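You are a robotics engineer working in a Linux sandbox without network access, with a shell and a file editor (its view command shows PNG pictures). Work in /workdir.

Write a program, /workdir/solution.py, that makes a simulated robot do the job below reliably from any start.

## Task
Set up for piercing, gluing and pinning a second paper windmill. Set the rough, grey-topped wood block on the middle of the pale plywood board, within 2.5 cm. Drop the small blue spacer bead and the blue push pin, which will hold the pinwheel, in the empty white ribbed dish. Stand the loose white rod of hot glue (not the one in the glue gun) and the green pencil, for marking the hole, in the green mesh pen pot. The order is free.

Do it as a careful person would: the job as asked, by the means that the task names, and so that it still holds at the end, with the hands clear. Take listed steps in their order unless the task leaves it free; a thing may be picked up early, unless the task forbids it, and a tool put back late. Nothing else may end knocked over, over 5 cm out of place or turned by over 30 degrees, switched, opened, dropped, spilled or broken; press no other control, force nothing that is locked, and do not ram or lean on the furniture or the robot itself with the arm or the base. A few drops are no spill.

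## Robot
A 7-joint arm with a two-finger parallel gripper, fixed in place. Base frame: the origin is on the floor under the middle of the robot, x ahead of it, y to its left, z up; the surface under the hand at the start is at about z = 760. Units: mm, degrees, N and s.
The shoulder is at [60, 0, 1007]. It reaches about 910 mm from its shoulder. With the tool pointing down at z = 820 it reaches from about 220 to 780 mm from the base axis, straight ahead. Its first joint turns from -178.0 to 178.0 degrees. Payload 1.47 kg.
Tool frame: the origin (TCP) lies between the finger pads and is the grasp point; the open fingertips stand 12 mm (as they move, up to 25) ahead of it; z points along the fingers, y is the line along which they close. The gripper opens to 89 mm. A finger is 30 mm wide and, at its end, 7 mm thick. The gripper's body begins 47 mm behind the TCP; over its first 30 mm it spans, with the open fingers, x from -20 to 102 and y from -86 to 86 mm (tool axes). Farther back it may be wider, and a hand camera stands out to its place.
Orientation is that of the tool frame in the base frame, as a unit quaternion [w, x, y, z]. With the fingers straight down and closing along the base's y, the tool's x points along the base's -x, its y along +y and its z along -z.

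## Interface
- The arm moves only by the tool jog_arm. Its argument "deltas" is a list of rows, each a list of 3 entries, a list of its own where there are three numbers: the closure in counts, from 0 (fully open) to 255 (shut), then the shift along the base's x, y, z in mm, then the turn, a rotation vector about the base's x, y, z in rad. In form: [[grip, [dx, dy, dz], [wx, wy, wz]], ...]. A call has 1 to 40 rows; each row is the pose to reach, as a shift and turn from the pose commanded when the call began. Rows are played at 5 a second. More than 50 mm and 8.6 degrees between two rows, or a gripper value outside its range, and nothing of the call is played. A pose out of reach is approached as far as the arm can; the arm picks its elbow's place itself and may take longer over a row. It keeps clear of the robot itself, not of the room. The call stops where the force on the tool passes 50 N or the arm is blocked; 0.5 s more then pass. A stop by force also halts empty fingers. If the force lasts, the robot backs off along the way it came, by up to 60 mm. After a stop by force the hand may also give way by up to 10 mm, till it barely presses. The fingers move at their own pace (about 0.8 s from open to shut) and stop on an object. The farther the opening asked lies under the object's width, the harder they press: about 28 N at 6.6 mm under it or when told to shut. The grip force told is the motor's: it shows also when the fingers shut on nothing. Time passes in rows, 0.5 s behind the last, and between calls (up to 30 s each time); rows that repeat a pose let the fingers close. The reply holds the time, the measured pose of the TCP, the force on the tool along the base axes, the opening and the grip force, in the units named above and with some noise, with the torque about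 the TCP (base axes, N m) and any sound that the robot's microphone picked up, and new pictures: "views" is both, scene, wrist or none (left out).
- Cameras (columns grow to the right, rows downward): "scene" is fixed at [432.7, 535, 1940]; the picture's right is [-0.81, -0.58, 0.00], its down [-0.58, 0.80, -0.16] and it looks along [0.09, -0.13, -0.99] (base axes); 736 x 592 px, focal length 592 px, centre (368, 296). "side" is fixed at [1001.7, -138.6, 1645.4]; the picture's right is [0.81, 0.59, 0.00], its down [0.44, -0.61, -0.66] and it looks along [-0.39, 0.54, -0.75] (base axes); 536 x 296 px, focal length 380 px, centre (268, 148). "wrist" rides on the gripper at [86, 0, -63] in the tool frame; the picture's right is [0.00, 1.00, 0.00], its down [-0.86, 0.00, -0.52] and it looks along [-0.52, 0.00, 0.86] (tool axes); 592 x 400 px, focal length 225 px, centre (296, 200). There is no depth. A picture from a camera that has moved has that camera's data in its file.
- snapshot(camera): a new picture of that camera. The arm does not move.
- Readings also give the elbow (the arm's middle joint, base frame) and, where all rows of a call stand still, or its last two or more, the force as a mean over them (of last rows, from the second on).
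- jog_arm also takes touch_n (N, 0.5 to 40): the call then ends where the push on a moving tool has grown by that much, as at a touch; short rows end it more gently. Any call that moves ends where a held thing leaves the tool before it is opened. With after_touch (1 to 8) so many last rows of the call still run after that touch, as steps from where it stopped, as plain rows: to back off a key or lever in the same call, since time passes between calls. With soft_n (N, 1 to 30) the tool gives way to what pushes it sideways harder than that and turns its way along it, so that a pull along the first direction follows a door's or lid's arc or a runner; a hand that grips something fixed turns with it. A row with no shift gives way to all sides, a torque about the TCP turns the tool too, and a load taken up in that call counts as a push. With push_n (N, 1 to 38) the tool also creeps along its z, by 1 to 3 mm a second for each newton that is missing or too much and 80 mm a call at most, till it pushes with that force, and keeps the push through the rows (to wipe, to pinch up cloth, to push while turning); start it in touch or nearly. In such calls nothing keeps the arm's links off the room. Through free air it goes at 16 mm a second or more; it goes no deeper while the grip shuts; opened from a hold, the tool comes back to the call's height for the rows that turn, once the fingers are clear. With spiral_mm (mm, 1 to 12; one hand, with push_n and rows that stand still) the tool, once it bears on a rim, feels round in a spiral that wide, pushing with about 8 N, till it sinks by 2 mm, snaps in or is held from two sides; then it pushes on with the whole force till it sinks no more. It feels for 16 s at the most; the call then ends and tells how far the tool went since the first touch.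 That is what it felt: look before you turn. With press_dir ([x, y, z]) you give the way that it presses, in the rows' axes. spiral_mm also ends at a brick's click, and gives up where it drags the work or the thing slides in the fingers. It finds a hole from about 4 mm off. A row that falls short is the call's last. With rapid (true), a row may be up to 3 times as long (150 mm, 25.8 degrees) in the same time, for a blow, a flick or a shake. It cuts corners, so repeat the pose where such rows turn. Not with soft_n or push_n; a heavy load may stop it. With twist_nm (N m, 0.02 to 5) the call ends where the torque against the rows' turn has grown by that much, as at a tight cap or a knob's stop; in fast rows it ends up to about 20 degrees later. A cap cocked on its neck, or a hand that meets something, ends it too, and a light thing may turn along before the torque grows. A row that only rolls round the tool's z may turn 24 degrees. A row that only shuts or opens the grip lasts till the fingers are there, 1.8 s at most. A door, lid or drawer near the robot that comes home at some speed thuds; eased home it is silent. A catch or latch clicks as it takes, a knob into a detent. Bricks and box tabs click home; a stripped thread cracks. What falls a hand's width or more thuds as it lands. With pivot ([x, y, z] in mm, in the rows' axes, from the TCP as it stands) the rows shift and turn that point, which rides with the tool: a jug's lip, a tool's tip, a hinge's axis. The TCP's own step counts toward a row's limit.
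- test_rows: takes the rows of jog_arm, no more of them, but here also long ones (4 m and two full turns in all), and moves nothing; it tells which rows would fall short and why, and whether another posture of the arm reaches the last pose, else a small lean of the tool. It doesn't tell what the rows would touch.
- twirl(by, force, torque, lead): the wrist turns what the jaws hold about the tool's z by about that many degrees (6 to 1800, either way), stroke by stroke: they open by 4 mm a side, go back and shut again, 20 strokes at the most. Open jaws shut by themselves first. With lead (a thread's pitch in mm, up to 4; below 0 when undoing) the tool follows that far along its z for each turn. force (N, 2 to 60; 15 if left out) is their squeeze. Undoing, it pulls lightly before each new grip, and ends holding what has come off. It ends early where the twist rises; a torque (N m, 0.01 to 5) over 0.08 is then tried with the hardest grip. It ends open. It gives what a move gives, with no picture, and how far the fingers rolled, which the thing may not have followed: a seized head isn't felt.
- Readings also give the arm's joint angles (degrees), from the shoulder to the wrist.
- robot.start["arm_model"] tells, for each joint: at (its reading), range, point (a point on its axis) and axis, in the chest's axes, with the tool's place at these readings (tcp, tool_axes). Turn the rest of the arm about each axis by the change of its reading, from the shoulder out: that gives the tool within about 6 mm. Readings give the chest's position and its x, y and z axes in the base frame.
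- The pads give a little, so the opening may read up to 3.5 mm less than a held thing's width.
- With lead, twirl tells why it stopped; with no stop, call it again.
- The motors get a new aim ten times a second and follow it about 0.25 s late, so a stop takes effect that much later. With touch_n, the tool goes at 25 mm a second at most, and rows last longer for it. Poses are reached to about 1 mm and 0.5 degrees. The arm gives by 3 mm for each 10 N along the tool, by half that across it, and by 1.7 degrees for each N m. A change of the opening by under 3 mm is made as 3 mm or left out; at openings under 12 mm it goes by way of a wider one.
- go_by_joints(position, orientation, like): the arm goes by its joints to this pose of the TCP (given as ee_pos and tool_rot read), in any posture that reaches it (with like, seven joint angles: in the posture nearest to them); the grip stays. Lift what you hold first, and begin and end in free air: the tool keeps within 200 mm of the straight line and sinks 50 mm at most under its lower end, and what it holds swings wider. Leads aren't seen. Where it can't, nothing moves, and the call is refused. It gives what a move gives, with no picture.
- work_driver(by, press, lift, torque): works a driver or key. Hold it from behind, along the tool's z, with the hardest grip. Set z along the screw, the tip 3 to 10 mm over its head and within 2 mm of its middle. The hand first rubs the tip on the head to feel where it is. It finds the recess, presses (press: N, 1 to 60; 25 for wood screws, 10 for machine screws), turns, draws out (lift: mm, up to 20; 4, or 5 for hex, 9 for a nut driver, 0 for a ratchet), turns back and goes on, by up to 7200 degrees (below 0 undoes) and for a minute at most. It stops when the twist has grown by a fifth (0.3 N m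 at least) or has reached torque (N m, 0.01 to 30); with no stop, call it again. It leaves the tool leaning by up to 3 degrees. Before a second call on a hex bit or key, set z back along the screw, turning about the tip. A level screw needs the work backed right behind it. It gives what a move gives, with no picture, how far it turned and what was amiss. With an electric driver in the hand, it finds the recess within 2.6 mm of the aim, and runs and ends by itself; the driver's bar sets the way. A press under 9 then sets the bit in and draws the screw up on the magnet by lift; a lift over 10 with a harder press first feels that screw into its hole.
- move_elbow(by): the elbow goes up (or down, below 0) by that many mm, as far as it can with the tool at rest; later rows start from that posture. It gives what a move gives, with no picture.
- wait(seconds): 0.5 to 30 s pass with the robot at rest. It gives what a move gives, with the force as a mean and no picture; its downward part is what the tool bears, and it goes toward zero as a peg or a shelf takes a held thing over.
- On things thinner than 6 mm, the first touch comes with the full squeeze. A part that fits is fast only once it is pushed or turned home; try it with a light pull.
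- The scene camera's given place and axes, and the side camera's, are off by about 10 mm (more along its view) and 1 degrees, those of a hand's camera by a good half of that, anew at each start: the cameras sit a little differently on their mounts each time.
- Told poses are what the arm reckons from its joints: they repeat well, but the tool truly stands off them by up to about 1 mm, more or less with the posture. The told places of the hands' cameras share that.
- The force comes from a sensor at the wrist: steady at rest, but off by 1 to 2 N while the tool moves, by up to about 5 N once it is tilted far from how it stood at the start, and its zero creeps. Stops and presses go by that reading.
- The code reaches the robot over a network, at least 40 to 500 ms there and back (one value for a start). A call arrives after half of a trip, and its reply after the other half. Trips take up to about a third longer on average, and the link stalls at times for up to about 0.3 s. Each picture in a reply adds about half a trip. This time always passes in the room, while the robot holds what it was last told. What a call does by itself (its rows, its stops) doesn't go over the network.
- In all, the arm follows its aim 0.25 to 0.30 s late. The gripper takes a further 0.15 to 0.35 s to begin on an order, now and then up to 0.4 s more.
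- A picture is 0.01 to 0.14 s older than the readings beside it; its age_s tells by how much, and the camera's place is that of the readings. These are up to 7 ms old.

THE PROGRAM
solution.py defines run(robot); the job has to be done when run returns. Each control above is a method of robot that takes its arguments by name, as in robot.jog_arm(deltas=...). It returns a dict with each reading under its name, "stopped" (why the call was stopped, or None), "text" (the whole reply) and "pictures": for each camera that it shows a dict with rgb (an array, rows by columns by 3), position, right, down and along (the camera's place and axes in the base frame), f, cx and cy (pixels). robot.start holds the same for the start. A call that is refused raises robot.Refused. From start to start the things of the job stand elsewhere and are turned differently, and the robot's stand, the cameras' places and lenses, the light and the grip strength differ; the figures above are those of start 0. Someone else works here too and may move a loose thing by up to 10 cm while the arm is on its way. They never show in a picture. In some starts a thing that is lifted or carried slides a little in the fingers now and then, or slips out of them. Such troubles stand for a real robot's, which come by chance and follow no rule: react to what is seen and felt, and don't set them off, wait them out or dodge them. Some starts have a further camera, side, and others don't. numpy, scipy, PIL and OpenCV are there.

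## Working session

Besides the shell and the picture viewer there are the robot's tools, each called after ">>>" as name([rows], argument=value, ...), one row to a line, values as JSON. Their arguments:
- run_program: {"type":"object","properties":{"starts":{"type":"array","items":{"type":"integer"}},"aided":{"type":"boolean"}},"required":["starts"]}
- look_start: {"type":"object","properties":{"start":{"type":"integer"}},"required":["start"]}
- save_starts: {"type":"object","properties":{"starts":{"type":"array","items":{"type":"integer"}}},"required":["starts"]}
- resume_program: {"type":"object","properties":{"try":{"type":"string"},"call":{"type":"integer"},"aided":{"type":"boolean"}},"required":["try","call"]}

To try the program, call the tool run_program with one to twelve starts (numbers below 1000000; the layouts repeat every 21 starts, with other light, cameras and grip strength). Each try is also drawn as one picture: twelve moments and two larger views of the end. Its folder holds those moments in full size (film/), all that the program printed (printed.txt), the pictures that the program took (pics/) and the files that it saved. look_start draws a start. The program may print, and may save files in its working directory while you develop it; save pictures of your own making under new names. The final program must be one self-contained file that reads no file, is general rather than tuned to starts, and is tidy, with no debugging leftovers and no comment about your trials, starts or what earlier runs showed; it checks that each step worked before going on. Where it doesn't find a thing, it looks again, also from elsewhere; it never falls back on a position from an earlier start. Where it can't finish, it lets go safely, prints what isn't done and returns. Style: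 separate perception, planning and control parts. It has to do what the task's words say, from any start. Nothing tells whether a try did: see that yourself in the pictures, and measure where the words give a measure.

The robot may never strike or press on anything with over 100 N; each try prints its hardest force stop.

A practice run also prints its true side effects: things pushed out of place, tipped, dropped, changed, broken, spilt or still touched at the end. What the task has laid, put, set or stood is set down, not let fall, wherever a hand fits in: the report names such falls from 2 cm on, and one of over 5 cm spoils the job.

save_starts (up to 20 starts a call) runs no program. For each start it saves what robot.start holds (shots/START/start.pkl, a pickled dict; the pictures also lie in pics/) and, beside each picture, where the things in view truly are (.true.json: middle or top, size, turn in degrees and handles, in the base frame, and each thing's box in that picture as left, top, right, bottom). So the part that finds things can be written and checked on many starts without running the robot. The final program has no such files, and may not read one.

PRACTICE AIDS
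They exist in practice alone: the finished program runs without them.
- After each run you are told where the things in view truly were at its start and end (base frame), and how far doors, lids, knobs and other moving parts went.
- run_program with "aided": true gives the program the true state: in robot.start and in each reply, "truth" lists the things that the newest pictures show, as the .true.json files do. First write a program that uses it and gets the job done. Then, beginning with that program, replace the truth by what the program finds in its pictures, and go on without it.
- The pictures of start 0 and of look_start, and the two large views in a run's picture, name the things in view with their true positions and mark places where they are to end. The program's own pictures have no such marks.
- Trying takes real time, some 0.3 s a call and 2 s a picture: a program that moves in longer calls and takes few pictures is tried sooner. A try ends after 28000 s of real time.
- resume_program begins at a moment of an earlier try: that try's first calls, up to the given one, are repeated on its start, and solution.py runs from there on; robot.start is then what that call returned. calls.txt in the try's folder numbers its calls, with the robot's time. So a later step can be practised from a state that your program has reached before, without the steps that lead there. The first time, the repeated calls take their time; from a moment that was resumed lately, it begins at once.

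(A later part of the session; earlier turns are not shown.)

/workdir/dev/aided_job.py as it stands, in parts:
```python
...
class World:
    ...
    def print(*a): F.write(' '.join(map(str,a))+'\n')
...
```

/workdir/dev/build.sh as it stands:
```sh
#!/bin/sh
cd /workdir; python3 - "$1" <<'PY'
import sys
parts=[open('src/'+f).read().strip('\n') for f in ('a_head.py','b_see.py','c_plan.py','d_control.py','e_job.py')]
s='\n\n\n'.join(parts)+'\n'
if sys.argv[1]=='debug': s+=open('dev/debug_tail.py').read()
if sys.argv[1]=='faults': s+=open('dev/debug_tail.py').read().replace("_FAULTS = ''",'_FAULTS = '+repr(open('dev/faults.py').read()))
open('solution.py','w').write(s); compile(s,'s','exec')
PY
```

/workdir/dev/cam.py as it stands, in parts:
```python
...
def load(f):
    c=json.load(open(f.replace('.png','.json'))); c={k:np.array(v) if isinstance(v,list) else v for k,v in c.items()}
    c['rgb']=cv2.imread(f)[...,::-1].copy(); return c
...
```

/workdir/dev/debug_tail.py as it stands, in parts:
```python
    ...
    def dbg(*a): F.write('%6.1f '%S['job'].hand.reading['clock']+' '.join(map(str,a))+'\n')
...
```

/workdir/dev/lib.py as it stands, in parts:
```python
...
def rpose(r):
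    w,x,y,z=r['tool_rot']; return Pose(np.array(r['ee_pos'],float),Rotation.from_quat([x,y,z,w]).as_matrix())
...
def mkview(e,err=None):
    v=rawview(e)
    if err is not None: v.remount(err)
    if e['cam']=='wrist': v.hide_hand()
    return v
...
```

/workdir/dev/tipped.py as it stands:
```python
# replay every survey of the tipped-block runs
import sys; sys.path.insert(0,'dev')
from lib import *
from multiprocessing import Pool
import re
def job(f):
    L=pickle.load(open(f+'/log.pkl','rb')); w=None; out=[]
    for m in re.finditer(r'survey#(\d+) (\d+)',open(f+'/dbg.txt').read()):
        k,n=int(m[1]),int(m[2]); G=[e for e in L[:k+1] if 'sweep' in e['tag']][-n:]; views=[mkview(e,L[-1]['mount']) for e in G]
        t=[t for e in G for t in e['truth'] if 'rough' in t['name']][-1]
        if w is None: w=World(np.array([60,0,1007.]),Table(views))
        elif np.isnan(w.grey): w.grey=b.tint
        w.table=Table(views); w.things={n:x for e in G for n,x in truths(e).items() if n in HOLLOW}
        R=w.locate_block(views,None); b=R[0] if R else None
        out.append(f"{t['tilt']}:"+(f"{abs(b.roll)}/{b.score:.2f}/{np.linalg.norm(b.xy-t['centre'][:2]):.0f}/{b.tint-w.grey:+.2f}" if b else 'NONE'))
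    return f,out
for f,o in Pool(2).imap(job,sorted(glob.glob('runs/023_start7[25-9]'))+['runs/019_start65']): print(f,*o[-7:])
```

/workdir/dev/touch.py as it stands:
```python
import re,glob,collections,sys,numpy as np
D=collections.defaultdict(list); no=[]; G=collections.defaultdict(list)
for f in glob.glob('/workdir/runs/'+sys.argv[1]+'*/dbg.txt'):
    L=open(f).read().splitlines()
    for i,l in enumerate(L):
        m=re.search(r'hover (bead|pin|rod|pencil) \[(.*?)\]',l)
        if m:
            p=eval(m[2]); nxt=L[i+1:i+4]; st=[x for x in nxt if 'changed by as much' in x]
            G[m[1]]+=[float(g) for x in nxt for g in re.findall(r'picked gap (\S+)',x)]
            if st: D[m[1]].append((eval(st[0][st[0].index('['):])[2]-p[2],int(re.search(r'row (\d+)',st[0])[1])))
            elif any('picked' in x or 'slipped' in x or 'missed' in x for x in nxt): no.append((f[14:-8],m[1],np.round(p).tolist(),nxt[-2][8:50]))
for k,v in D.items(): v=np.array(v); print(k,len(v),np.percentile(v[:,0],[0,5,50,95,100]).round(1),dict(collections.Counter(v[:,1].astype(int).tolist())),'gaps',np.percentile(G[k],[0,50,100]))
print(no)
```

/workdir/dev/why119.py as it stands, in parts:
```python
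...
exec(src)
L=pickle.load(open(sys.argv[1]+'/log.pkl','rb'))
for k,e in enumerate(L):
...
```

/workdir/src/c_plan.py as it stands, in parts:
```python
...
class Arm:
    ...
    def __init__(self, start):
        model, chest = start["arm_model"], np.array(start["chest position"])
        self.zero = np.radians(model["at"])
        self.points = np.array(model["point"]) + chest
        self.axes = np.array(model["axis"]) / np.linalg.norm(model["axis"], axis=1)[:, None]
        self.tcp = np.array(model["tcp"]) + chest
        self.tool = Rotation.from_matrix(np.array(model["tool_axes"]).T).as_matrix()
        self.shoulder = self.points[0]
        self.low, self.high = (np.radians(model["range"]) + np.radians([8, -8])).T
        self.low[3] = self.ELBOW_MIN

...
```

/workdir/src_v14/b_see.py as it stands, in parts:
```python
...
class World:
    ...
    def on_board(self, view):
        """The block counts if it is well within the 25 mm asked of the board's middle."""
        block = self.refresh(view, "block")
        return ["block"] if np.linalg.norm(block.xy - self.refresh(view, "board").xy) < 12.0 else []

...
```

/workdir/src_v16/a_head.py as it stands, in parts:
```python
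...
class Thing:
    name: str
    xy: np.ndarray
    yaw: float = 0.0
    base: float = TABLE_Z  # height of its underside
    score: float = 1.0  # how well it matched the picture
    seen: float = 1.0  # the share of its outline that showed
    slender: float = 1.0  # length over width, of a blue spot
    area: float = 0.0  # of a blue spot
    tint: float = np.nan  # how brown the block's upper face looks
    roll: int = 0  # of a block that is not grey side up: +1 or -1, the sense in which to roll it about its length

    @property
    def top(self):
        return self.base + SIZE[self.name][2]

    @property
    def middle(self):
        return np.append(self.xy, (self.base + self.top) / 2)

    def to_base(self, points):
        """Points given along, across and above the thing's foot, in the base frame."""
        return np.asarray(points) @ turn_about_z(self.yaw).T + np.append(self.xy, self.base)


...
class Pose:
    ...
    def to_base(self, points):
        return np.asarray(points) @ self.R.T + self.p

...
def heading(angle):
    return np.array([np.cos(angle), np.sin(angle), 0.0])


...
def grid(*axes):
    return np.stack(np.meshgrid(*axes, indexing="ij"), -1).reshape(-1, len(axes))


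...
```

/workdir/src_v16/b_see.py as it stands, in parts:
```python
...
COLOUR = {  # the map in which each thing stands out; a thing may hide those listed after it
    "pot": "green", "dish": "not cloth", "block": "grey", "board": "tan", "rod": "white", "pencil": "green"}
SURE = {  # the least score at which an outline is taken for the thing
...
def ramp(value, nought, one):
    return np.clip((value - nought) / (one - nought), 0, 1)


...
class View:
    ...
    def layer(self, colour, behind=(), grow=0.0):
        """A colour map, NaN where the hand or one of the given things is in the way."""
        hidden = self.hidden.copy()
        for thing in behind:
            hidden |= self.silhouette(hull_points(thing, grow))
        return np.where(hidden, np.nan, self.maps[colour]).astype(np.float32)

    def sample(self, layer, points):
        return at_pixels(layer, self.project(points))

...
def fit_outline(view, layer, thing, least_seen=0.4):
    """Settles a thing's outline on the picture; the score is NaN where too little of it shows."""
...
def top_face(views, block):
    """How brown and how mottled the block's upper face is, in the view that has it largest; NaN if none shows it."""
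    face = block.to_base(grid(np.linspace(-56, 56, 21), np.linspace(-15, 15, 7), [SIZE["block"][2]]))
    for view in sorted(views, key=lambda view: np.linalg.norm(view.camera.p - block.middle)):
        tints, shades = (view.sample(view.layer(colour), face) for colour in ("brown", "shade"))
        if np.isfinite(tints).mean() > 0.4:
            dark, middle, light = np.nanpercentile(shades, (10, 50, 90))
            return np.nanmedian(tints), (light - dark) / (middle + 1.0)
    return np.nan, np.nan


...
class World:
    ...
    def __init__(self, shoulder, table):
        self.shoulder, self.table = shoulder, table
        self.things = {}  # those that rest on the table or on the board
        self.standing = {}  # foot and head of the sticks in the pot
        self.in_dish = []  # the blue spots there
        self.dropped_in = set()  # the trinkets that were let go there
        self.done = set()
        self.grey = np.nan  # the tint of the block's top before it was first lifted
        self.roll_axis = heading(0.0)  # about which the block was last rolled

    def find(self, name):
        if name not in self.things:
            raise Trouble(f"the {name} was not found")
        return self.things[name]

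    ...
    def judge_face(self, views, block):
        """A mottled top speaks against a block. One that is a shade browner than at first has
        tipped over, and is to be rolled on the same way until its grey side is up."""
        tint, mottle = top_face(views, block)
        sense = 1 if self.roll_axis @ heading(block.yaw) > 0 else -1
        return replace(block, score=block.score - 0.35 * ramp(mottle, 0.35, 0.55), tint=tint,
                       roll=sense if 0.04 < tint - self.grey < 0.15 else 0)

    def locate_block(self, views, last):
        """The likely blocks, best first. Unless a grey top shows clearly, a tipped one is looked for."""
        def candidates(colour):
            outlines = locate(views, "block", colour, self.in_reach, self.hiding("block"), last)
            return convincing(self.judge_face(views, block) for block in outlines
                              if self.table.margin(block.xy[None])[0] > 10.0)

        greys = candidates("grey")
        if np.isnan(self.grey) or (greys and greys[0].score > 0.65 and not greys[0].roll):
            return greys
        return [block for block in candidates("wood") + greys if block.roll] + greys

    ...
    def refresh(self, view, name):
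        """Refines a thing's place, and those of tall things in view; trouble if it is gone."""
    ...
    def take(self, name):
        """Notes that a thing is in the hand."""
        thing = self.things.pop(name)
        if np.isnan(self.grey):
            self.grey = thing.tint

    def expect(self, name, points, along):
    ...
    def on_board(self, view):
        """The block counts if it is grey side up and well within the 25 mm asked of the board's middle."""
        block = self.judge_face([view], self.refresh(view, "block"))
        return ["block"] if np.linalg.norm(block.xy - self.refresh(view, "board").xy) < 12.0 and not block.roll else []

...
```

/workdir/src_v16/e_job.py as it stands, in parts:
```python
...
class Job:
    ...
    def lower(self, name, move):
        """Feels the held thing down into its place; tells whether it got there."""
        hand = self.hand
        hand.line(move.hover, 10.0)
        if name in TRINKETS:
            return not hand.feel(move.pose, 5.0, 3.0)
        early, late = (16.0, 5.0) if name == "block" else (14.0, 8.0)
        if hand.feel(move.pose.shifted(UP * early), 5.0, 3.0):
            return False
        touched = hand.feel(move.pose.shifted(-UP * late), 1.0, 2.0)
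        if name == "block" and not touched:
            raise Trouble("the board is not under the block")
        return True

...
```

```bash
cd /workdir && cat dev/lib.py | head -50; grep -h "block" runs/019_start65/dbg.txt | cut -c1-170 | head -20
```

```text
import pickle,glob,sys,time,types
src=''.join(open('/workdir/src/'+f).read() for f in ('a_head.py','b_see.py','c_plan.py'))
exec(compile(src,'all','exec'))
NAMES={'rough wood block':'block','plywood base board':'board','paint dish':'dish','pen pot':'pot','hot glue refill':'rod','pencil':'pencil','spacer bead':'bead','push pin':'pin'}
def rpose(r):
    w,x,y,z=r['tool_rot']; return Pose(np.array(r['ee_pos'],float),Rotation.from_quat([x,y,z,w]).as_matrix())
def truths(e):
    T={}
    for t in e['truth']:
        n=NAMES.get(t['name'])
        if not n or np.hypot(t['centre'][0]-60,t['centre'][1])>900: continue
        base=t['foot_top_z'][0]; flat=t['foot_top_z'][1]-base<SIZE[n][2]+6
        if flat and base<771: T[n]=Thing(n,np.array(t['centre'][:2]),np.radians(t['yaw']+(90 if n in('rod','pin') else 0)),760. if base<763 else base)
    return T
def rawview(e):
    return View(e['pic'],rpose(e['reading']),e['reading']['finger_gap'])
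def mkview(e,err=None):
    v=rawview(e)
    if err is not None: v.remount(err)
    if e['cam']=='wrist': v.hide_hand()
    return v
def shot(s):
    import json
    st=pickle.load(open(f'/workdir/shots/{s}/start.pkl','rb')); out={}
    for cam in st['pictures']:
        j=json.load(open(glob.glob(f'/workdir/shots/{s}/pics/*{cam}.true.json')[0])); j=j if isinstance(j,list) else j.get('things',j)
        out[cam]=dict(tag='start',cam=cam,pic=st['pictures'][cam],reading=st,truth=j)
    return out
  17.3 survey#4 4 pot:0.71/1.0/2 dish:0.99/1.0/1 block:0.92/1.0/7 board:1.00/1.0/4 rod:1.00/1.0/1 pencil:0.94/1.0/4 bead:0.26/1.0/4 pin:0.24/1.0/6 7s
 103.1 GRASP block [142.3, 667.0, 802.1] az 135 tilt 20 gap 76.0 cost 3.0 0.9s
 111.4   refresh#13 block:0.92/1.0/0
 111.4   hover block [141.7, 673.5, 802.1] az 135 tilt 20 gap 76.0 cost 3.0
 117.3   refresh#14 block:0.85/1.0/1
 129.0 PRINT block: it slipped out of the fingers
 139.6   MOVED block [140.0, 675.0, 782.0] [199.0, 648.0, 784.0] tilt 90
 146.0 survey#18 4 pot:0.71/1.0/2 dish:0.98/1.0/1 block:0.56/1.0/6 board:1.00/1.0/3 rod:1.00/1.0/1 pencil:0.94/1.0/4 8s
 146.0 GRASP block [196.0, 640.9, 802.1] az 101 tilt 20 gap 76.0 cost 2.8 0.9s
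 163.2   refresh#19 block:0.43/1.0/3
 163.2 GRASP block [202.7, 644.8, 802.1] az 103 tilt 20 gap 76.0 cost 2.9 0.7s
 166.2   refresh#20 block:0.44/1.0/3
 166.2   hover block [202.5, 645.3, 802.1] az 103 tilt 20 gap 76.0 cost 2.9
 171.3   refresh#21 block:0.43/1.0/3
 184.9   inhand block [1.4, -1.1, -1.4] tilt 90 gap 44.8
 200.6   refresh#23 block:0.51/1.0/2
 200.6 inspect#23 board ['bead', 'block', 'pin']   [-1.0, -1.0, 29.0]
 255.2 inspect#27 pot ['bead', 'block', 'pin', 'rod']  [('rod', [-2.3, -2.1, -0.6], 27, 25)] 
 315.8 inspect#31 pot ['bead', 'block', 'pencil', 'pin', 'rod']  [('rod', [-1.1, 5.3, 2.5], 18, 25), ('pencil', [12.4, -6.1, 14.6], 14, 56)] 
 319.4 inspect#32 dish ['bead', 'block', 'pencil', 'pin', 'rod'] [(84, 2.3), (112, 1.1)]  
```

```bash
cd /workdir && cat > dev/faces.py <<'P'
# rectified crops of the block's upper face (and cloth round it) from all logged wrist pictures
import sys; sys.path.insert(0,'dev')
from lib import *
from multiprocessing import Pool
def job(f):
    try: L=pickle.load(open(f+'/log.pkl','rb'))
    except Exception: return []
    out=[]
    if not L or 'mount' not in L[-1] or L[-1]['mount'] is None: return []
    for k,e in enumerate(L):
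        if e.get('cam')!='wrist': continue
        t=[t for t in e['truth'] if 'rough' in t['name']]
        if not t or t[0]['foot_top_z'][0]>772: continue
        t=t[0]
        if not any(w in e['tag'] for w in('sweep','inspect','pick')): continue
        r=e['reading']; tool=rpose(r)
        cam=np.array(e['pic']['position']); d=np.linalg.norm(cam-t['centre'])
        if d>620: continue
        v=mkview(e,L[-1]['mount'])
        b=Thing('block',np.array(t['centre'][:2]),np.radians(t['yaw']),t['foot_top_z'][0])
        if t.get('tilt',0)>20:
            best=None
            for y in np.radians(range(0,180,15)):
                c=fit_outline(v,v.layer('wood'),replace(b,yaw=y))
                if np.isfinite(c.score) and (best is None or c.score>best.score): best=c
            if best is None: continue
            b=best
        else:
            b=fit_outline(v,v.layer('not cloth' if b.base<763 else 'grey'),b)
            if not np.isfinite(b.score): continue
        P=b.to_base(grid(np.arange(-60,61,1.5),np.arange(-18,19,1.5),[45.]))
        rgb=np.where(v.hidden[...,None],np.nan,e['pic']['rgb'].astype(np.float32))
        face=np.stack([v.sample(rgb[...,c],P) for c in range(3)],-1).reshape(81,25,3)
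        if np.isfinite(face[...,0]).mean()<0.5: continue
        ring=np.array([np.append(b.xy,760)+heading(a)*rad for a in np.arange(36)*np.pi/18 for rad in(90,110)])
        cl=np.stack([v.sample(rgb[...,c],ring) for c in range(3)],-1); cl=cl[(cl[:,0]-cl[:,1])/(cl[:,0]+cl[:,1]+20)>0.3]
        out.append(dict(run=f[5:],k=k,tag=e['tag'],tilt=t.get('tilt',0),d=d,face=face.astype(np.float16),cloth=np.median(cl,0) if len(cl) else np.full(3,np.nan),tint=top_face([v],b)[0],on=b.base>763,xy=b.xy,raw=t))
    return out
F=sorted(g[:-8] for g in glob.glob('runs/*/log.pkl'))
R=[x for o in Pool(2).imap(job,F) for x in o]
pickle.dump(R,open('dev/faces.pkl','wb')); print(len(R),sum(r['tilt']>20 for r in R),R[0]['raw'])
P
time python3 dev/faces.py 2>&1 | tail -5
```

```text
1629 83 {'name': 'rough wood block', 'centre': [154.0, 614.0, 782.0], 'size': [136.0, 48.0, 45.0], 'yaw': -45.0, 'tilt': 0, 'foot_top_z': [760.0, 805.0]}
real	0m46.470s
user	1m25.534s
sys	0m4.830s
```

```bash
cd /workdir && cat > dev/faces2.py <<'P'
import pickle,numpy as np,cv2,collections
R=pickle.load(open('dev/faces.pkl','rb'))
by=collections.defaultdict(list)
for r in R: by[r['run']].append(r)
up=[];tp=[]
for run,rs in by.items():
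    sw=[r for r in rs if 'sweep' in r['tag'] and r['tilt']<20]
    if not sw: continue
    first=min([r for r in sw if r['k']<=sw[0]['k']+3],key=lambda r:r['d'])
    for r in rs:
        if 'pick' in r['tag']: continue
        r['dt']=r['tint']-first['tint']; (tp if r['tilt']>20 else up).append(r)
print('upright',np.nanpercentile([r['dt'] for r in up],[0,1,5,50,95,99,100]).round(3))
print('tipped',sorted((round(float(r['dt']),3),r['tilt']) for r in tp))
for r in sorted(up,key=lambda r:-np.nan_to_num(r['dt']))[:60:2]: print(r['run'],r['k'],r['tag'],round(r['dt'],3),round(r['tint'],3),round(r['d']),r['on'],r['cloth'].round())
def tile(r):
    i=np.nan_to_num(r['face'].astype(np.float32))[...,::-1].astype(np.uint8); i=cv2.resize(i,None,fx=2.4,fy=2.4)
    i=cv2.copyMakeBorder(i,16,2,2,2,0); cv2.putText(i,f"{r['run'].split('start')[1]}:{r['tilt']}",(0,12),0,0.4,(0,255,255),1); return i
a=[tile(r) for r in tp[:48]]; b=[tile(r) for r in sorted(up,key=lambda r:-np.nan_to_num(r['dt']))[:96:4]]; c=[tile(r) for r in up[::len(up)//24][:24]]
while len(a)<48: a.append(a[0]*0)
cv2.imwrite('view/a.png',np.vstack([np.hstack(x) for x in(a[:24],a[24:],b,c)]))
P
python3 dev/faces2.py
```

```text
upright [-0.023 -0.008 -0.005  0.     0.007  0.047  0.058]
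tipped [(0.072, 180), (0.073, 180), (0.073, 180), (0.076, 180), (0.077, 180), (0.078, 90), (0.078, 90), (0.078, 180), (0.078, 180), (0.078, 180), (0.08, 90), (0.081, 90), (0.081, 90), (0.082, 90), (0.082, 90), (0.084, 90), (0.084, 90), (0.085, 90), (0.085, 90), (0.085, 90), (0.085, 90), (0.086, 90), (0.086, 90), (0.086, 90), (0.087, 90), (0.087, 90), (0.088, 90), (0.088, 90), (0.088, 90), (0.089, 90), (0.089, 90), (0.089, 90), (0.089, 90), (0.089, 90), (0.089, 90), (0.09, 90), (0.095, 90)]
014_start39 15 inspect block 0.058 0.113 269 True [251. 105.  73.]
027_start119 56 sweep block 0.052 0.106 515 True [254. 114.  81.]
027_start119 87 sweep block 0.051 0.105 515 True [253. 112.  80.]
027_start119 20 sweep block 0.05 0.105 515 True [254. 115.  83.]
027_start119 78 sweep block 0.05 0.104 515 True [244. 105.  75.]
027_start119 89 inspect block 0.047 0.101 269 True [254. 109.  75.]
027_start119 75 inspect block 0.047 0.101 269 True [244. 104.  72.]
027_start119 59 inspect block 0.046 0.101 269 True [254. 112.  78.]
027_start119 17 inspect block 0.046 0.101 269 True [253. 117.  79.]
027_start119 71 inspect block 0.046 0.1 269 True [236. 101.  70.]
027_start119 42 inspect pencil 0.045 0.1 270 True [254. 113.  77.]
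027_start119 36 review inspect pencil 0.045 0.1 269 True [246. 105.  71.]
027_start119 51 inspect block 0.045 0.1 269 True [251. 108.  74.]
027_start119 26 inspect block 0.045 0.099 269 True [253. 115.  79.]
027_start119 70 sweep block 0.045 0.099 477 True [234. 102.  70.]
027_start119 58 sweep block 0.044 0.098 476 True [253. 109.  75.]
027_start119 41 sweep pencil 0.044 0.098 475 True [254. 113.  78.]
027_start119 48 sweep block 0.043 0.097 442 True [254. 110.  78.]
027_start119 19 sweep block 0.042 0.097 443 True [254. 120.  85.]
027_start119 86 sweep block 0.042 0.097 443 True [254. 117.  82.]
027_start120 2 sweep None 0.011 0.085 535 False [207.  80.  55.]
013_start30 16 sweep block 0.01 0.112 519 False [224.  77.  47.]
014_start36 2 sweep None 0.009 0.098 531 False [187.  75.  52.]
013_start32 63 sweep rod 0.008 -0.019 472 True [224.  96.  72.]
013_start32 50 sweep rod 0.007 -0.02 473 True [227.  95.  72.]
013_start32 89 sweep rod 0.007 -0.02 473 True [223.  94.  72.]
013_start32 102 sweep rod 0.007 -0.02 472 True [214.  91.  69.]
014_start42 1 sweep None 0.007 0.05 542 False [190.  72.  47.]
015_start56 1 sweep None 0.006 -0.001 515 False [185.  75.  55.]
023_start76 36 sweep block 0.006 0.054 527 False [207.  82.  55.]
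```

View /workdir/view/a.png

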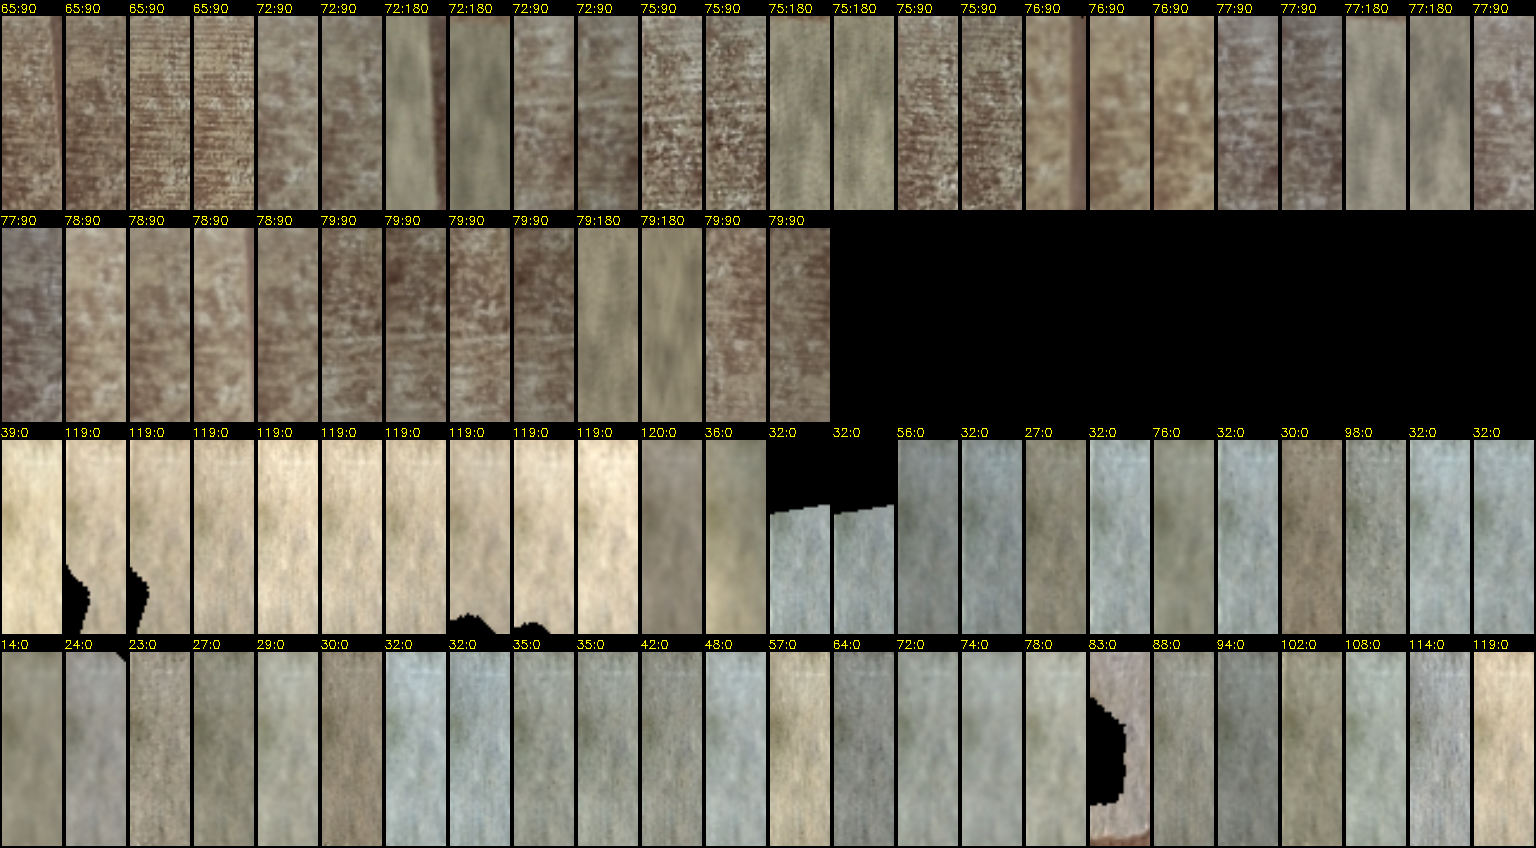

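```bash
cd /workdir && cat > dev/faces3.py <<'P'
import pickle,numpy as np,collections
R=pickle.load(open('dev/faces.pkl','rb'))
by=collections.defaultdict(list)
for r in R: by[r['run']].append(r); r['g']=np.nanmedian(r['face'][...,1].astype(np.float32))
up=[];tp=[]
for run,rs in by.items():
    sw=[r for r in rs if 'sweep' in r['tag'] and r['tilt']<20]
    if not sw: continue
    first=min([r for r in sw if r['k']<=sw[0]['k']+3],key=lambda r:r['d'])
    for r in rs:
        if 'pick' in r['tag']: continue
        r['dt']=r['tint']-first['tint']; r['ratio']=r['g']/first['g']; (tp if r['tilt']>20 else up).append(r)
print('tipped ratio',np.round(sorted(r['ratio'] for r in tp),2))
print('sun ratio',np.round(sorted(r['ratio'] for r in up if r['dt']>0.02),2))
print('others',np.nanpercentile([r['ratio'] for r in up if not r['dt']>0.02],[0,1,5,50,95,99,100]).round(2))
print([(r['run'],round(r['dt'],3),round(r['ratio'],2)) for r in up if r['dt']<-0.012])
P
python3 dev/faces3.py
```

```text
tipped ratio [0.72 0.72 0.72 0.73 0.74 0.74 0.75 0.76 0.76 0.77 0.78 0.79 0.79 0.8
 0.81 0.81 0.81 0.83 0.83 0.84 0.84 0.84 0.85 0.85 0.86 0.86 0.87 0.87
 0.87 0.88 0.88 0.89 0.92 0.92 0.93 0.95 0.97]
sun ratio [1.06 1.06 1.07 1.09 1.1  1.1  1.11 1.12 1.12 1.13 1.13 1.13 1.13 1.14
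 1.14 1.15 1.15 1.15 1.15 1.15 1.15 1.15 1.15 1.16 1.16 1.17 1.17 1.17
 1.18 1.18 1.18 1.2  1.21 1.21 1.22 1.23 1.24 1.26 1.4  1.42]
others [0.78 0.83 0.88 1.   1.11 1.16 1.2 ]
[('011_start8', np.float32(-0.014), np.float32(1.02)), ('011_start8', np.float32(-0.014), np.float32(1.13)), ('015_start49', np.float32(-0.022), np.float32(0.9)), ('015_start49', np.float32(-0.023), np.float32(0.81)), ('025_start83', np.float32(-0.012), np.float32(0.97)), ('025_start83', np.float32(-0.013), np.float32(1.08))]
```

```bash
cd /workdir && python3 - <<'P'
def sub(p,old,new):
    s=open(p).read(); assert s.count(old)==1,(p,old); open(p,'w').write(s.replace(old,new))
sub('src/a_head.py','''    tint: float = np.nan  # how brown the block's upper face looks
''','''    face: tuple = (np.nan, np.nan)  # how brown and how light the block's upper face looks
''')
b='src/b_see.py'
sub(b,'''    """How brown and how mottled the block's upper face is, in the view that has it largest; NaN if none shows it."""
''','''    """How brown, how light and how mottled the block's upper face is, in the nearest view that shows it."""
''')
sub(b,'''            return np.nanmedian(tints), (light - dark) / (middle + 1.0)
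    return np.nan, np.nan
''','''            return np.nanmedian(tints), middle, (light - dark) / (middle + 1.0)
    return np.nan, np.nan, np.nan
''')
sub(b,'''        self.grey = np.nan  # the tint of the block's top before it was first lifted
''','''        self.grey = Thing.face  # how the block's top looked before it was first lifted
''')
sub(b,'''        """A mottled top speaks against a block. One that is a shade browner than at first has
        tipped over, and is to be rolled on the same way until its grey side is up."""
        tint, mottle = top_face(views, block)
        sense = 1 if self.roll_axis @ heading(block.yaw) > 0 else -1
        return replace(block, score=block.score - 0.35 * ramp(mottle, 0.35, 0.55), tint=tint,
                       roll=sense if 0.04 < tint - self.grey < 0.15 else 0)
''','''        """A mottled top speaks against a block. One that is browner than at first, but not lighter as
        in warm light, has tipped over, and is to be rolled on the same way until its grey side is up."""
        tint, shade, mottle = top_face(views, block)
        tipped = 0.05 < tint - self.grey[0] < 0.15 and shade < 1.05 * self.grey[1] and "block" not in self.done
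        sense = 1 if self.roll_axis @ heading(block.yaw) > 0 else -1
        return replace(block, score=block.score - 0.35 * ramp(mottle, 0.35, 0.55), face=(tint, shade),
                       roll=sense if tipped else 0)
''')
sub(b,'''        if np.isnan(self.grey) or (greys''','''        if np.isnan(self.grey[0]) or (greys''')
sub(b,'''        if np.isnan(self.grey):
            self.grey = thing.tint
''','''        if np.isnan(self.grey[0]):
            self.grey = thing.face
''')
sub(b,'''        block = self.judge_face([view], self.refresh(view, "block"))
''','''        block = self.refresh(view, "block")
''')
sub('dev/tipped.py','elif np.isnan(w.grey): w.grey=b.tint','elif np.isnan(w.grey[0]): w.grey=b.face')
sub('dev/tipped.py','{b.tint-w.grey:+.2f}','{b.face[0]-w.grey[0]:+.2f}')
sub('dev/tipped.py',"['runs/019_start65']","['runs/019_start65','runs/027_start119']")
P
grep -n "\.tint\|self\.grey" src/*.py; awk 'length>120{print FILENAME": "FNR}' src/*.py; time python3 dev/tipped.py
```

```text
src/b_see.py:427:        self.grey = Thing.face  # how the block's top looked before it was first lifted
src/b_see.py:488:        tipped = 0.05 < tint - self.grey[0] < 0.15 and shade < 1.05 * self.grey[1] and "block" not in self.done
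src/b_see.py:501:        if np.isnan(self.grey[0]) or (greys and greys[0].score > 0.65 and not greys[0].roll):
src/b_see.py:552:        if np.isnan(self.grey[0]):
src/b_see.py:553:            self.grey = thing.face
runs/023_start72 0:0/0.81/0/+0.00 0:0/0.81/4/+0.00 90:1/0.71/8/+0.08 180:1/0.65/7/+0.08 90:1/0.76/4/+0.09 0:0/0.88/1/+0.00 0:0/0.78/5/+0.00
runs/023_start75 0:0/0.86/4/+nan 0:0/0.84/3/-0.00 90:1/0.64/8/+0.09 180:1/0.61/9/+0.07 90:1/0.66/4/+0.09 0:0/0.87/3/-0.00
runs/023_start76 0:0/0.90/5/+nan 0:0/0.91/5/+0.00 0:0/0.91/5/-0.00 90:1/0.74/4/+0.08 0:0/0.91/5/-0.00
runs/023_start77 0:0/0.89/8/+nan 0:0/0.88/8/-0.00 90:1/0.63/6/+0.08 180:1/0.63/10/+0.07 90:1/0.66/8/+0.08 0:0/0.89/8/-0.00
runs/023_start78 0:0/0.97/5/+nan 0:0/0.97/6/-0.00 90:1/0.87/5/+0.08 90:1/0.83/8/+0.08 0:0/0.90/6/-0.00
runs/023_start79 0:0/0.92/3/+nan 0:0/0.93/5/+0.00 90:1/0.82/5/+0.09 90:1/0.83/5/+0.08 180:1/0.75/7/+0.07 90:1/0.82/5/+0.08 0:0/0.94/3/-0.00
runs/019_start65 0:0/0.92/7/+nan 90:1/0.72/5/+0.08
runs/027_start119 0:0/0.76/2/+0.04 0:0/0.76/3/+0.04 0:0/0.75/2/+0.04 0:0/0.76/2/+0.04 0:0/0.76/2/+0.04 0:0/0.76/3/+0.04 0:0/0.76/2/+0.04
real	0m45.677s
user	1m27.596s
sys	0m1.506s
```

```bash
cd /workdir && grep -v "refresh" runs/027_start116/dbg.txt | cut -c1-200 | sed -n 16,62p; python3 dev/touch.py 027 2>&1 | tail -15
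```

```text
  80.3   lowered True [0.2, 0.0, -0.2] [-0.1, 0.1, 0.2] gap 8.6
  88.8 inspect#12 dish ['bead', 'pin'] [(188, 3.0)]  
  88.8 GRASP block [114.3, 668.5, 802.5] az 135 tilt 0 gap 76.0 cost 0.3 0.2s
  97.0   hover block [117.3, 670.5, 802.5] az 134 tilt 0 gap 76.0 cost 0.3
 108.3   picked gap 48.0 z 802.5
 111.4   inhand block [0.3, 0.3, 22.2] tilt 0 gap 48.0
 111.4   hover board [372.8, 614.7, 811.5] az 78 tilt 0 gap 68.0 cost 0.1
 113.0   STOP stopped in row 4: the force on the tool changed by as much as was aske [372.2, 615.2, 833.6]
 114.0   lowered False [-0.6, 0.6, 22.2] [-0.2, 0.1, -1.6] gap 48.0
 117.2   inhand block [-0.4, 0.4, 22.1] tilt 0 gap 48.0
 117.2   hover board [372.8, 614.7, 811.5] az 108 tilt 0 gap 68.0 cost 0.6
 118.8   STOP stopped in row 4: the force on the tool changed by as much as was aske [372.6, 614.3, 833.4]
 119.8   lowered False [-0.2, -0.3, 22.0] [-0.1, 0.0, -1.6] gap 48.0
 123.6   inhand block [0.1, 0.2, 22.2] tilt 0 gap 48.0
 123.6   hover board [372.8, 614.7, 811.5] az 48 tilt 0 gap 68.0 cost 0.6
 125.2   STOP stopped in row 4: the force on the tool changed by as much as was aske [372.8, 615.1, 833.5]
 126.3   lowered False [0.1, 0.5, 22.2] [-0.1, -0.1, -1.3] gap 48.0
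 127.3 PRINT block: something is in the way of the block
 132.9   STOP stopped in row 5: the force on the tool changed by as much as was aske [167.6, 621.6, 824.7]
 143.2   MOVED block [373.0, 615.0, 804.0] [168.0, 623.0, 782.0] tilt 0
 147.8 survey#21 4 pot:0.72/1.0/6 dish:1.00/1.0/5 block:0.93/1.0/4 board:1.00/1.0/6 rod:0.99/1.0/5 pencil:0.83/1.0/4 7s
 147.8 GRASP block [164.5, 624.6, 802.5] az 135 tilt 0 gap 76.0 cost 0.3 0.3s
 162.6   hover block [167.3, 621.6, 802.5] az 134 tilt 0 gap 76.0 cost 0.3
 174.8   picked gap 48.0 z 802.5
 176.3   STOP the held thing left the tool; the commanded pose is now the measured o [319.8, 626.4, 847.0]
 177.4 PRINT block: it slipped out of the fingers
 188.4   MOVED block [168.0, 623.0, 782.0] [229.0, 623.0, 782.0] tilt 0
 193.0 survey#27 4 pot:0.72/1.0/7 dish:1.00/1.0/5 block:0.93/1.0/4 board:1.00/1.0/5 rod:1.00/1.0/4 pencil:0.83/1.0/4 7s
 193.0 GRASP block [225.9, 625.0, 802.5] az 122 tilt 0 gap 76.0 cost 0.3 0.3s
 207.8   hover block [227.7, 622.9, 802.5] az 122 tilt 0 gap 76.0 cost 0.3
 220.1   STOP stopped in row 6: the held thing left the tool; the commanded pose is  [228.7, 623.5, 844.7]
 221.2 PRINT block: it slipped out of the fingers
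 230.4   MOVED block [229.0, 623.0, 782.0] [221.0, 617.0, 782.0] tilt 0
 235.2 survey#33 4 pot:0.72/1.0/7 dish:1.00/1.0/5 block:0.93/1.0/3 board:1.00/1.0/5 rod:0.99/1.0/4 pencil:0.82/1.0/4 7s
 235.2 GRASP block [218.2, 617.8, 802.5] az 124 tilt 0 gap 76.0 cost 0.3 0.3s
 249.6   hover block [220.5, 616.7, 802.5] az 123 tilt 0 gap 76.0 cost 0.3
 261.8   picked gap 48.0 z 802.5
 263.4   inhand block [0.1, 1.0, -0.8] tilt 0 gap 48.0
 263.4   hover board [373.9, 616.0, 811.5] az 78 tilt 0 gap 68.0 cost 0.1
 269.2   STOP stopped in row 19: the force on the tool changed by as much as was ask [374.2, 615.7, 811.4]
 270.3   lowered True [0.4, 0.1, 0.2] [-0.1, -0.1, -1.4] gap 48.0
 278.4 inspect#37 board ['bead', 'block', 'pin']   [-3.0, 4.0, 27.0]
 278.4 GRASP rod [455.9, 504.8, 789.1] az 45 tilt 30 gap 26.0 cost 4.3 3.2s
 285.6   hover rod [458.2, 503.4, 789.1] az 45 tilt 30 gap 26.0 cost 4.3
 295.4   STOP stopped in row 8: the force on the tool changed by as much as was aske [459.8, 503.3, 788.8]
 299.2   picked gap 6.6 z 789.2
 307.1   inhand rod [-0.8, 0.4, 0.2] tilt 19 gap 6.6
bead 13 [-0.3 -0.2  0.1  0.7  0.7] {6: 8, 8: 1, 7: 4} gaps [11.1  11.95 12.2 ]
pin 12 [-0.2 -0.2  0.1  0.5  0.5] {7: 5, 6: 7} gaps [8.2 8.4 8.6]
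rod 12 [-0.4 -0.3  0.1  0.5  0.6] {6: 6, 8: 1, 7: 4, 5: 1} gaps [6.6 6.8 6.9]
pencil 13 [-0.3 -0.3  0.2  0.6  0.7] {6: 7, 7: 5, 8: 1} gaps [7.4 7.6 7.7]
[]
```

```bash
cd /workdir && python3 - <<'P'
import glob,re
for f in sorted(glob.glob('runs/0[12][0-9]_start*/dbg.txt')):
    t=open(f).read()
    rods=re.findall(r"\('rod', \S+ \S+ \S+, \d+, (\d+)\)",t)
    if not rods or int(f[5:8])<18: continue
    i=t.rfind('GRASP rod'); seg=t[i:]; seg=seg[:seg.find('inspect#')]
    g=re.search(r'tilt (\d+) gap',seg); ih=re.findall(r'inhand rod (.*) gap',seg); hv=re.findall(r'hover pot \[.*, (.*)\] az \S+ tilt (\S+)',seg); lo=re.findall(r'lowered (\w+ \[.*?\] \[.*?\])',seg)
    print(int(rods[0]),int(rods[-1]),f[5:-8],g and g[1],ih[-1:],hv[-1:],lo[-1:])
P
```

```text
24 24 019_start50 45 ['[-0.8, -0.3, -0.3] tilt 19'] [('863.7', '25')] ['True [0.1, -0.6, 0.5] [0.2, -0.2, 0.7]']
23 23 019_start60 30 ['[-2.1, 0.0, -0.2] tilt 18'] [('863.9', '40')] ['True [0.2, 0.3, -6.4] [0.4, 0.5, -0.3]']
23 23 019_start61 30 ['[-0.4, -0.5, 3.8] tilt 17'] [('863.9', '40')] ['True [-0.1, 0.8, -3.2] [-0.3, -0.1, 0.1]']
25 25 019_start62 30 ['[-0.1, 1.0, -0.4] tilt 19'] [('863.9', '40')] ['True [0.5, -0.0, -5.9] [0.0, -0.1, 0.0]']
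26 26 019_start63 30 ['[-0.8, -1.5, -1.0] tilt 20'] [('863.9', '40')] ['True [-0.0, 0.4, -7.6] [0.6, -0.3, 0.3]']
25 25 019_start64 30 ['[0.6, 0.8, 2.1] tilt 19'] [('863.9', '40')] ['True [0.4, -0.3, -5.4] [-0.4, -0.3, 0.4]']
25 25 019_start65 30 ['[0.1, -0.3, -2.2] tilt 20'] [('863.9', '40')] ['True [0.2, 0.3, -7.3] [-0.4, 0.0, 2.3]']
23 23 019_start66 30 ['[-0.6, -0.6, 1.3] tilt 18'] [('863.9', '40')] ['True [0.4, 0.0, -6.1] [0.2, -0.1, 0.2]']
25 25 019_start67 30 ['[-0.4, -0.5, -0.3] tilt 20'] [('863.9', '40')] ['True [0.4, -0.3, -7.0] [1.1, 2.1, 1.8]']
26 26 019_start68 30 ['[-0.3, -0.5, 0.7] tilt 20'] [('863.9', '40')] ['True [0.2, -0.2, -6.2] [-0.5, 0.1, 0.3]']
23 23 019_start70 30 ['[-1.1, 0.0, -0.3] tilt 19'] [('863.9', '40')] ['True [0.5, -0.1, -6.7] [0.5, 0.3, 1.2]']
23 23 019_start71 45 ['[-0.9, -0.3, 0.5] tilt 18'] [('863.7', '25')] ['True [0.2, 0.4, 1.6] [-1.0, -0.2, 0.2]']
22 22 023_start72 30 ['[-3.3, 0.4, 1.9] tilt 15'] [('863.9', '40')] ['True [0.4, 0.0, -5.6] [0.3, 0.0, 0.5]']
26 26 023_start73 30 ['[-1.0, -0.6, -0.6] tilt 20'] [('863.9', '40')] ['True [0.2, 0.1, -7.4] [-0.6, 0.3, 0.6]']
25 25 023_start74 30 ['[-1.9, -0.4, 0.2] tilt 20'] [('863.9', '40')] ['True [0.1, 0.5, -7.3] [0.4, -1.3, 0.3]']
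26 26 023_start75 30 ['[0.5, 0.8, 2.3] tilt 19'] [('863.9', '40')] ['True [0.1, 0.4, -4.1] [0.7, -0.5, 0.5]']
25 25 023_start76 30 ['[2.0, 0.1, 0.9] tilt 20'] [('863.9', '40')] ['True [0.3, -0.3, -4.0] [0.8, 0.2, 0.1]']
27 27 023_start77 30 ['[0.5, 0.2, 0.5] tilt 20'] [('863.9', '40')] ['True [-0.0, 0.3, -5.2] [0.0, 0.0, -0.5]']
25 25 023_start78 30 ['[-0.1, -0.6, 1.4] tilt 18'] [('863.9', '40')] ['True [-0.0, 0.5, -4.5] [0.0, 0.0, 0.0]']
24 24 023_start79 30 ['[-0.2, 0.4, 0.3] tilt 20'] [('863.9', '40')] ['True [0.2, 0.5, -6.4] [-1.0, 0.6, 0.0]']
25 25 024_start72 30 ['[-0.9, -0.2, 1.3] tilt 18'] [('863.9', '40')] ['True [0.4, 0.3, -6.4] [0.1, 0.2, 0.6]']
25 25 024_start80 30 ['[2.0, 0.2, 1.4] tilt 20'] [('863.9', '40')] ['True [0.3, 0.5, -4.4] [1.7, 0.0, -1.2]']
24 24 024_start81 30 ['[1.4, 0.3, 0.6] tilt 20'] [('863.9', '40')] ['True [0.3, 0.2, -5.7] [-0.8, -0.6, 0.8]']
25 25 024_start82 30 ['[-0.1, 0.2, -0.1] tilt 20'] [('863.9', '40')] ['True [0.0, 0.1, -5.7] [-0.3, -0.6, 0.4]']
24 24 024_start83 30 ['[-1.3, 0.1, 0.8] tilt 19'] [('863.9', '40')] ['True [-0.0, -0.5, -6.9] [-0.1, 0.1, 0.6]']
25 25 024_start84 30 ['[0.6, -0.6, 1.3] tilt 19'] [('863.9', '40')] ['True [0.4, 0.0, -4.5] [0.0, -0.7, 0.5]']
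43 43 024_start85 30 ['[0.7, -2.0, -0.8] tilt 20'] [('863.9', '40')] ['True [0.3, 0.3, -5.3] [0.0, 0.1, -0.1]']
25 25 024_start86 30 ['[0.1, 0.6, 0.4] tilt 20'] [('863.9', '40')] ['True [0.5, 0.1, -5.3] [-0.3, -0.5, 1.0]']
25 25 024_start87 30 ['[-1.6, 0.1, -0.3] tilt 20'] [('863.9', '40')] ['True [0.1, 0.1, -6.9] [0.0, 0.0, 0.3]']
26 26 024_start88 30 ['[2.3, 1.3, 2.4] tilt 20'] [('863.9', '40')] ['True [0.4, 0.5, -5.1] [0.6, -1.1, 0.9]']
24 24 024_start89 30 ['[1.4, -1.2, 0.9] tilt 20'] [('863.9', '40')] ['True [-0.2, 0.2, -4.6] [1.3, 0.0, 0.7]']
24 24 024_start93 30 ['[-1.9, -0.2, 2.9] tilt 16'] [('863.9', '40')] ['True [-0.1, 0.0, -5.4] [-0.9, -1.2, 1.1]']
25 25 025_start100 30 ['[0.3, 0.0, 1.9] tilt 19'] [('863.9', '40')] ['True [0.3, 0.4, -5.5] [-0.1, 0.1, 0.6]']
24 24 025_start104 30 ['[-0.6, -0.3, 1.2] tilt 17'] [('863.9', '40')] ['True [0.1, 0.0, -5.0] [-0.6, 0.0, 0.5]']
25 25 025_start83 30 ['[-0.8, 0.2, 0.8] tilt 20'] [('863.9', '40')] ['True [0.0, -0.0, -5.4] [0.3, -0.2, 0.4]']
25 25 025_start90 30 ['[-1.6, 1.0, 0.4] tilt 18'] [('863.9', '40')] ['True [0.5, -0.3, -6.1] [0.3, -0.5, 0.8]']
23 23 025_start91 30 ['[-0.3, 0.4, 1.9] tilt 17'] [('863.9', '40')] ['True [0.6, 0.4, -2.5] [0.5, -0.1, 0.2]']
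25 25 025_start92 45 ['[-0.1, 1.0, -0.2] tilt 19'] [('863.7', '25')] ['True [0.2, 0.0, 0.4] [-0.4, -0.3, 0.5]']
23 23 025_start94 30 ['[-0.8, -1.2, -0.1] tilt 18'] [('863.9', '40')] ['True [0.3, 0.3, -5.0] [0.2, -0.6, 0.1]']
26 26 025_start95 30 ['[-1.1, -0.2, 0.3] tilt 20'] [('863.9', '40')] ['True [0.3, -0.1, -7.2] [-0.7, 0.3, 1.3]']
26 27 025_start96 30 ['[1.1, 0.1, 1.6] tilt 20'] [('863.9', '40')] ['True [-0.1, -0.1, -5.1] [0.2, 0.4, 0.0]']
24 24 025_start97 30 ['[-0.8, 0.6, -0.5] tilt 20'] [('863.9', '40')] ['True [0.3, 0.4, -6.9] [-0.4, -1.2, -0.2]']
25 25 025_start98 30 ['[-1.2, 0.4, -0.8] tilt 20'] [('863.9', '40')] ['True [-0.3, -0.0, -7.4] [-0.2, 0.7, 1.7]']
25 25 025_start99 30 ['[0.2, 0.2, 0.2] tilt 19'] [('863.9', '40')] ['True [0.4, -0.1, -5.7] [-0.3, 0.3, -0.2]']
25 25 026_start101 30 ['[-0.4, -0.3, 0.5] tilt 20'] [('863.9', '40')] ['True [0.4, -0.1, -6.3] [-0.2, -0.1, -0.1]']
24 24 026_start102 30 ['[0.3, -0.1, 0.4] tilt 18'] [('863.9', '40')] ['True [0.2, -0.7, -4.9] [-0.1, -2.5, 0.5]']
26 26 026_start103 30 ['[-1.2, -0.7, -1.1] tilt 20'] [('863.9', '40')] ['True [0.2, -0.4, -7.3] [0.1, 0.3, 0.5]']
23 23 026_start105 30 ['[-1.5, -0.0, 1.7] tilt 17'] [('863.9', '40')] ['True [0.4, 0.3, -5.2] [0.3, -0.1, 0.3]']
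26 43 026_start106 30 ['[0.5, -0.1, 0.6] tilt 20'] [('863.9', '40')] ['True [0.2, -0.3, -5.9] [-0.2, -0.4, 0.5]']
24 24 026_start107 30 ['[0.2, 0.2, 3.0] tilt 17'] [('863.9', '40')] ['True [0.0, -0.1, -2.8] [1.4, 0.5, 1.1]']
25 25 026_start108 30 ['[-1.9, -0.2, -1.0] tilt 20'] [('863.9', '40')] ['True [-0.1, 0.5, -7.3] [-0.1, 0.1, 0.3]']
22 22 026_start109 30 ['[-2.2, -0.6, 1.8] tilt 17'] [('863.9', '40')] ['True [-0.5, 0.2, -5.8] [-0.2, 0.4, 0.1]']
25 25 026_start110 30 ['[-1.7, 0.0, 0.8] tilt 19'] [('863.9', '40')] ['True [0.0, -0.0, -6.5] [0.6, -0.5, 1.3]']
25 25 026_start111 30 ['[0.6, 0.4, 0.0] tilt 20'] [('863.9', '40')] ['True [-0.0, 0.1, -5.2] [-0.3, 0.5, -0.3]']
24 24 026_start112 30 ['[3.6, 1.2, 2.3] tilt 19'] [('863.9', '40')] ['True [0.4, 0.3, -4.1] [-0.2, 1.0, 0.6]']
26 26 026_start95 30 ['[-0.7, -1.1, 0.2] tilt 20'] [('863.9', '40')] ['True [0.2, 0.2, -6.0] [-0.9, -0.2, 1.0]']
25 25 027_start106 30 ['[-1.0, 0.2, 0.6] tilt 20'] [('863.9', '40')] ['True [0.2, -0.2, -6.3] [-0.2, -0.7, 0.9]']
24 24 027_start113 45 ['[0.6, 0.1, -1.3] tilt 20'] [('863.7', '25')] ['True [0.3, 0.2, 1.5] [0.4, 0.4, 0.5]']
25 25 027_start114 30 ['[-1.0, 0.3, 0.1] tilt 20'] [('863.9', '40')] ['True [0.1, -0.2, -6.0] [0.1, -0.9, 1.2]']
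25 25 027_start115 30 ['[2.1, -0.3, 1.1] tilt 20'] [('863.9', '40')] ['True [0.5, 0.3, -4.3] [0.0, -0.1, 0.2]']
24 24 027_start116 30 ['[-1.2, 0.2, -1.3] tilt 19'] [('863.9', '40')] ['True [0.5, -0.0, -6.8] [-0.7, -0.1, 1.3]']
22 22 027_start117 30 ['[-2.4, -0.3, 2.0] tilt 16'] [('863.9', '40')] ['True [0.4, 0.2, -5.5] [0.3, -0.1, -0.1]']
25 25 027_start118 30 ['[-0.7, 0.4, -0.3] tilt 20'] [('863.9', '40')] ['True [0.2, 0.3, -6.2] [1.3, -1.5, -0.5]']
22 23 027_start119 30 ['[-2.6, -0.8, 1.5] tilt 17'] [('863.9', '40')] ['True [-0.2, 0.0, -5.5] [-0.2, -0.5, 0.0]']
27 27 027_start120 30 ['[-0.0, -0.2, 0.8] tilt 19'] [('863.9', '40')] ['True [-0.1, -0.3, -5.7] [-1.0, -0.3, -0.4]']
43 43 027_start121 30 ['[-1.1, 0.6, -0.6] tilt 20'] [('863.9', '40')] ['True [0.2, 0.1, -7.3] [-0.4, 0.8, 2.6]']
26 26 027_start122 30 ['[-1.6, 0.8, 0.7] tilt 20'] [('863.9', '40')] ['True [0.4, 0.0, -7.0] [-0.3, -0.3, 0.0]']
25 25 027_start123 30 ['[1.0, 0.1, 1.0] tilt 20'] [('863.9', '40')] ['True [0.3, -0.2, -4.5] [-0.6, -0.2, 0.5]']
```

```bash
cd /workdir && python3 - <<'P'
def sub(p,old,new):
    s=open(p).read(); assert s.count(old)==1,(p,old); open(p,'w').write(s.replace(old,new))
sub('src/e_job.py','''        early, late = (16.0, 5.0) if name == "block" else (14.0, 8.0)
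''','''        early, late = (26.0, 5.0) if name == "block" else (14.0, 8.0)  # it may have slid in the fingers
''')
P
awk 'length>120{print FILENAME": "FNR}' src/*.py; dev/build.sh debug
```

```text
(no output)
```

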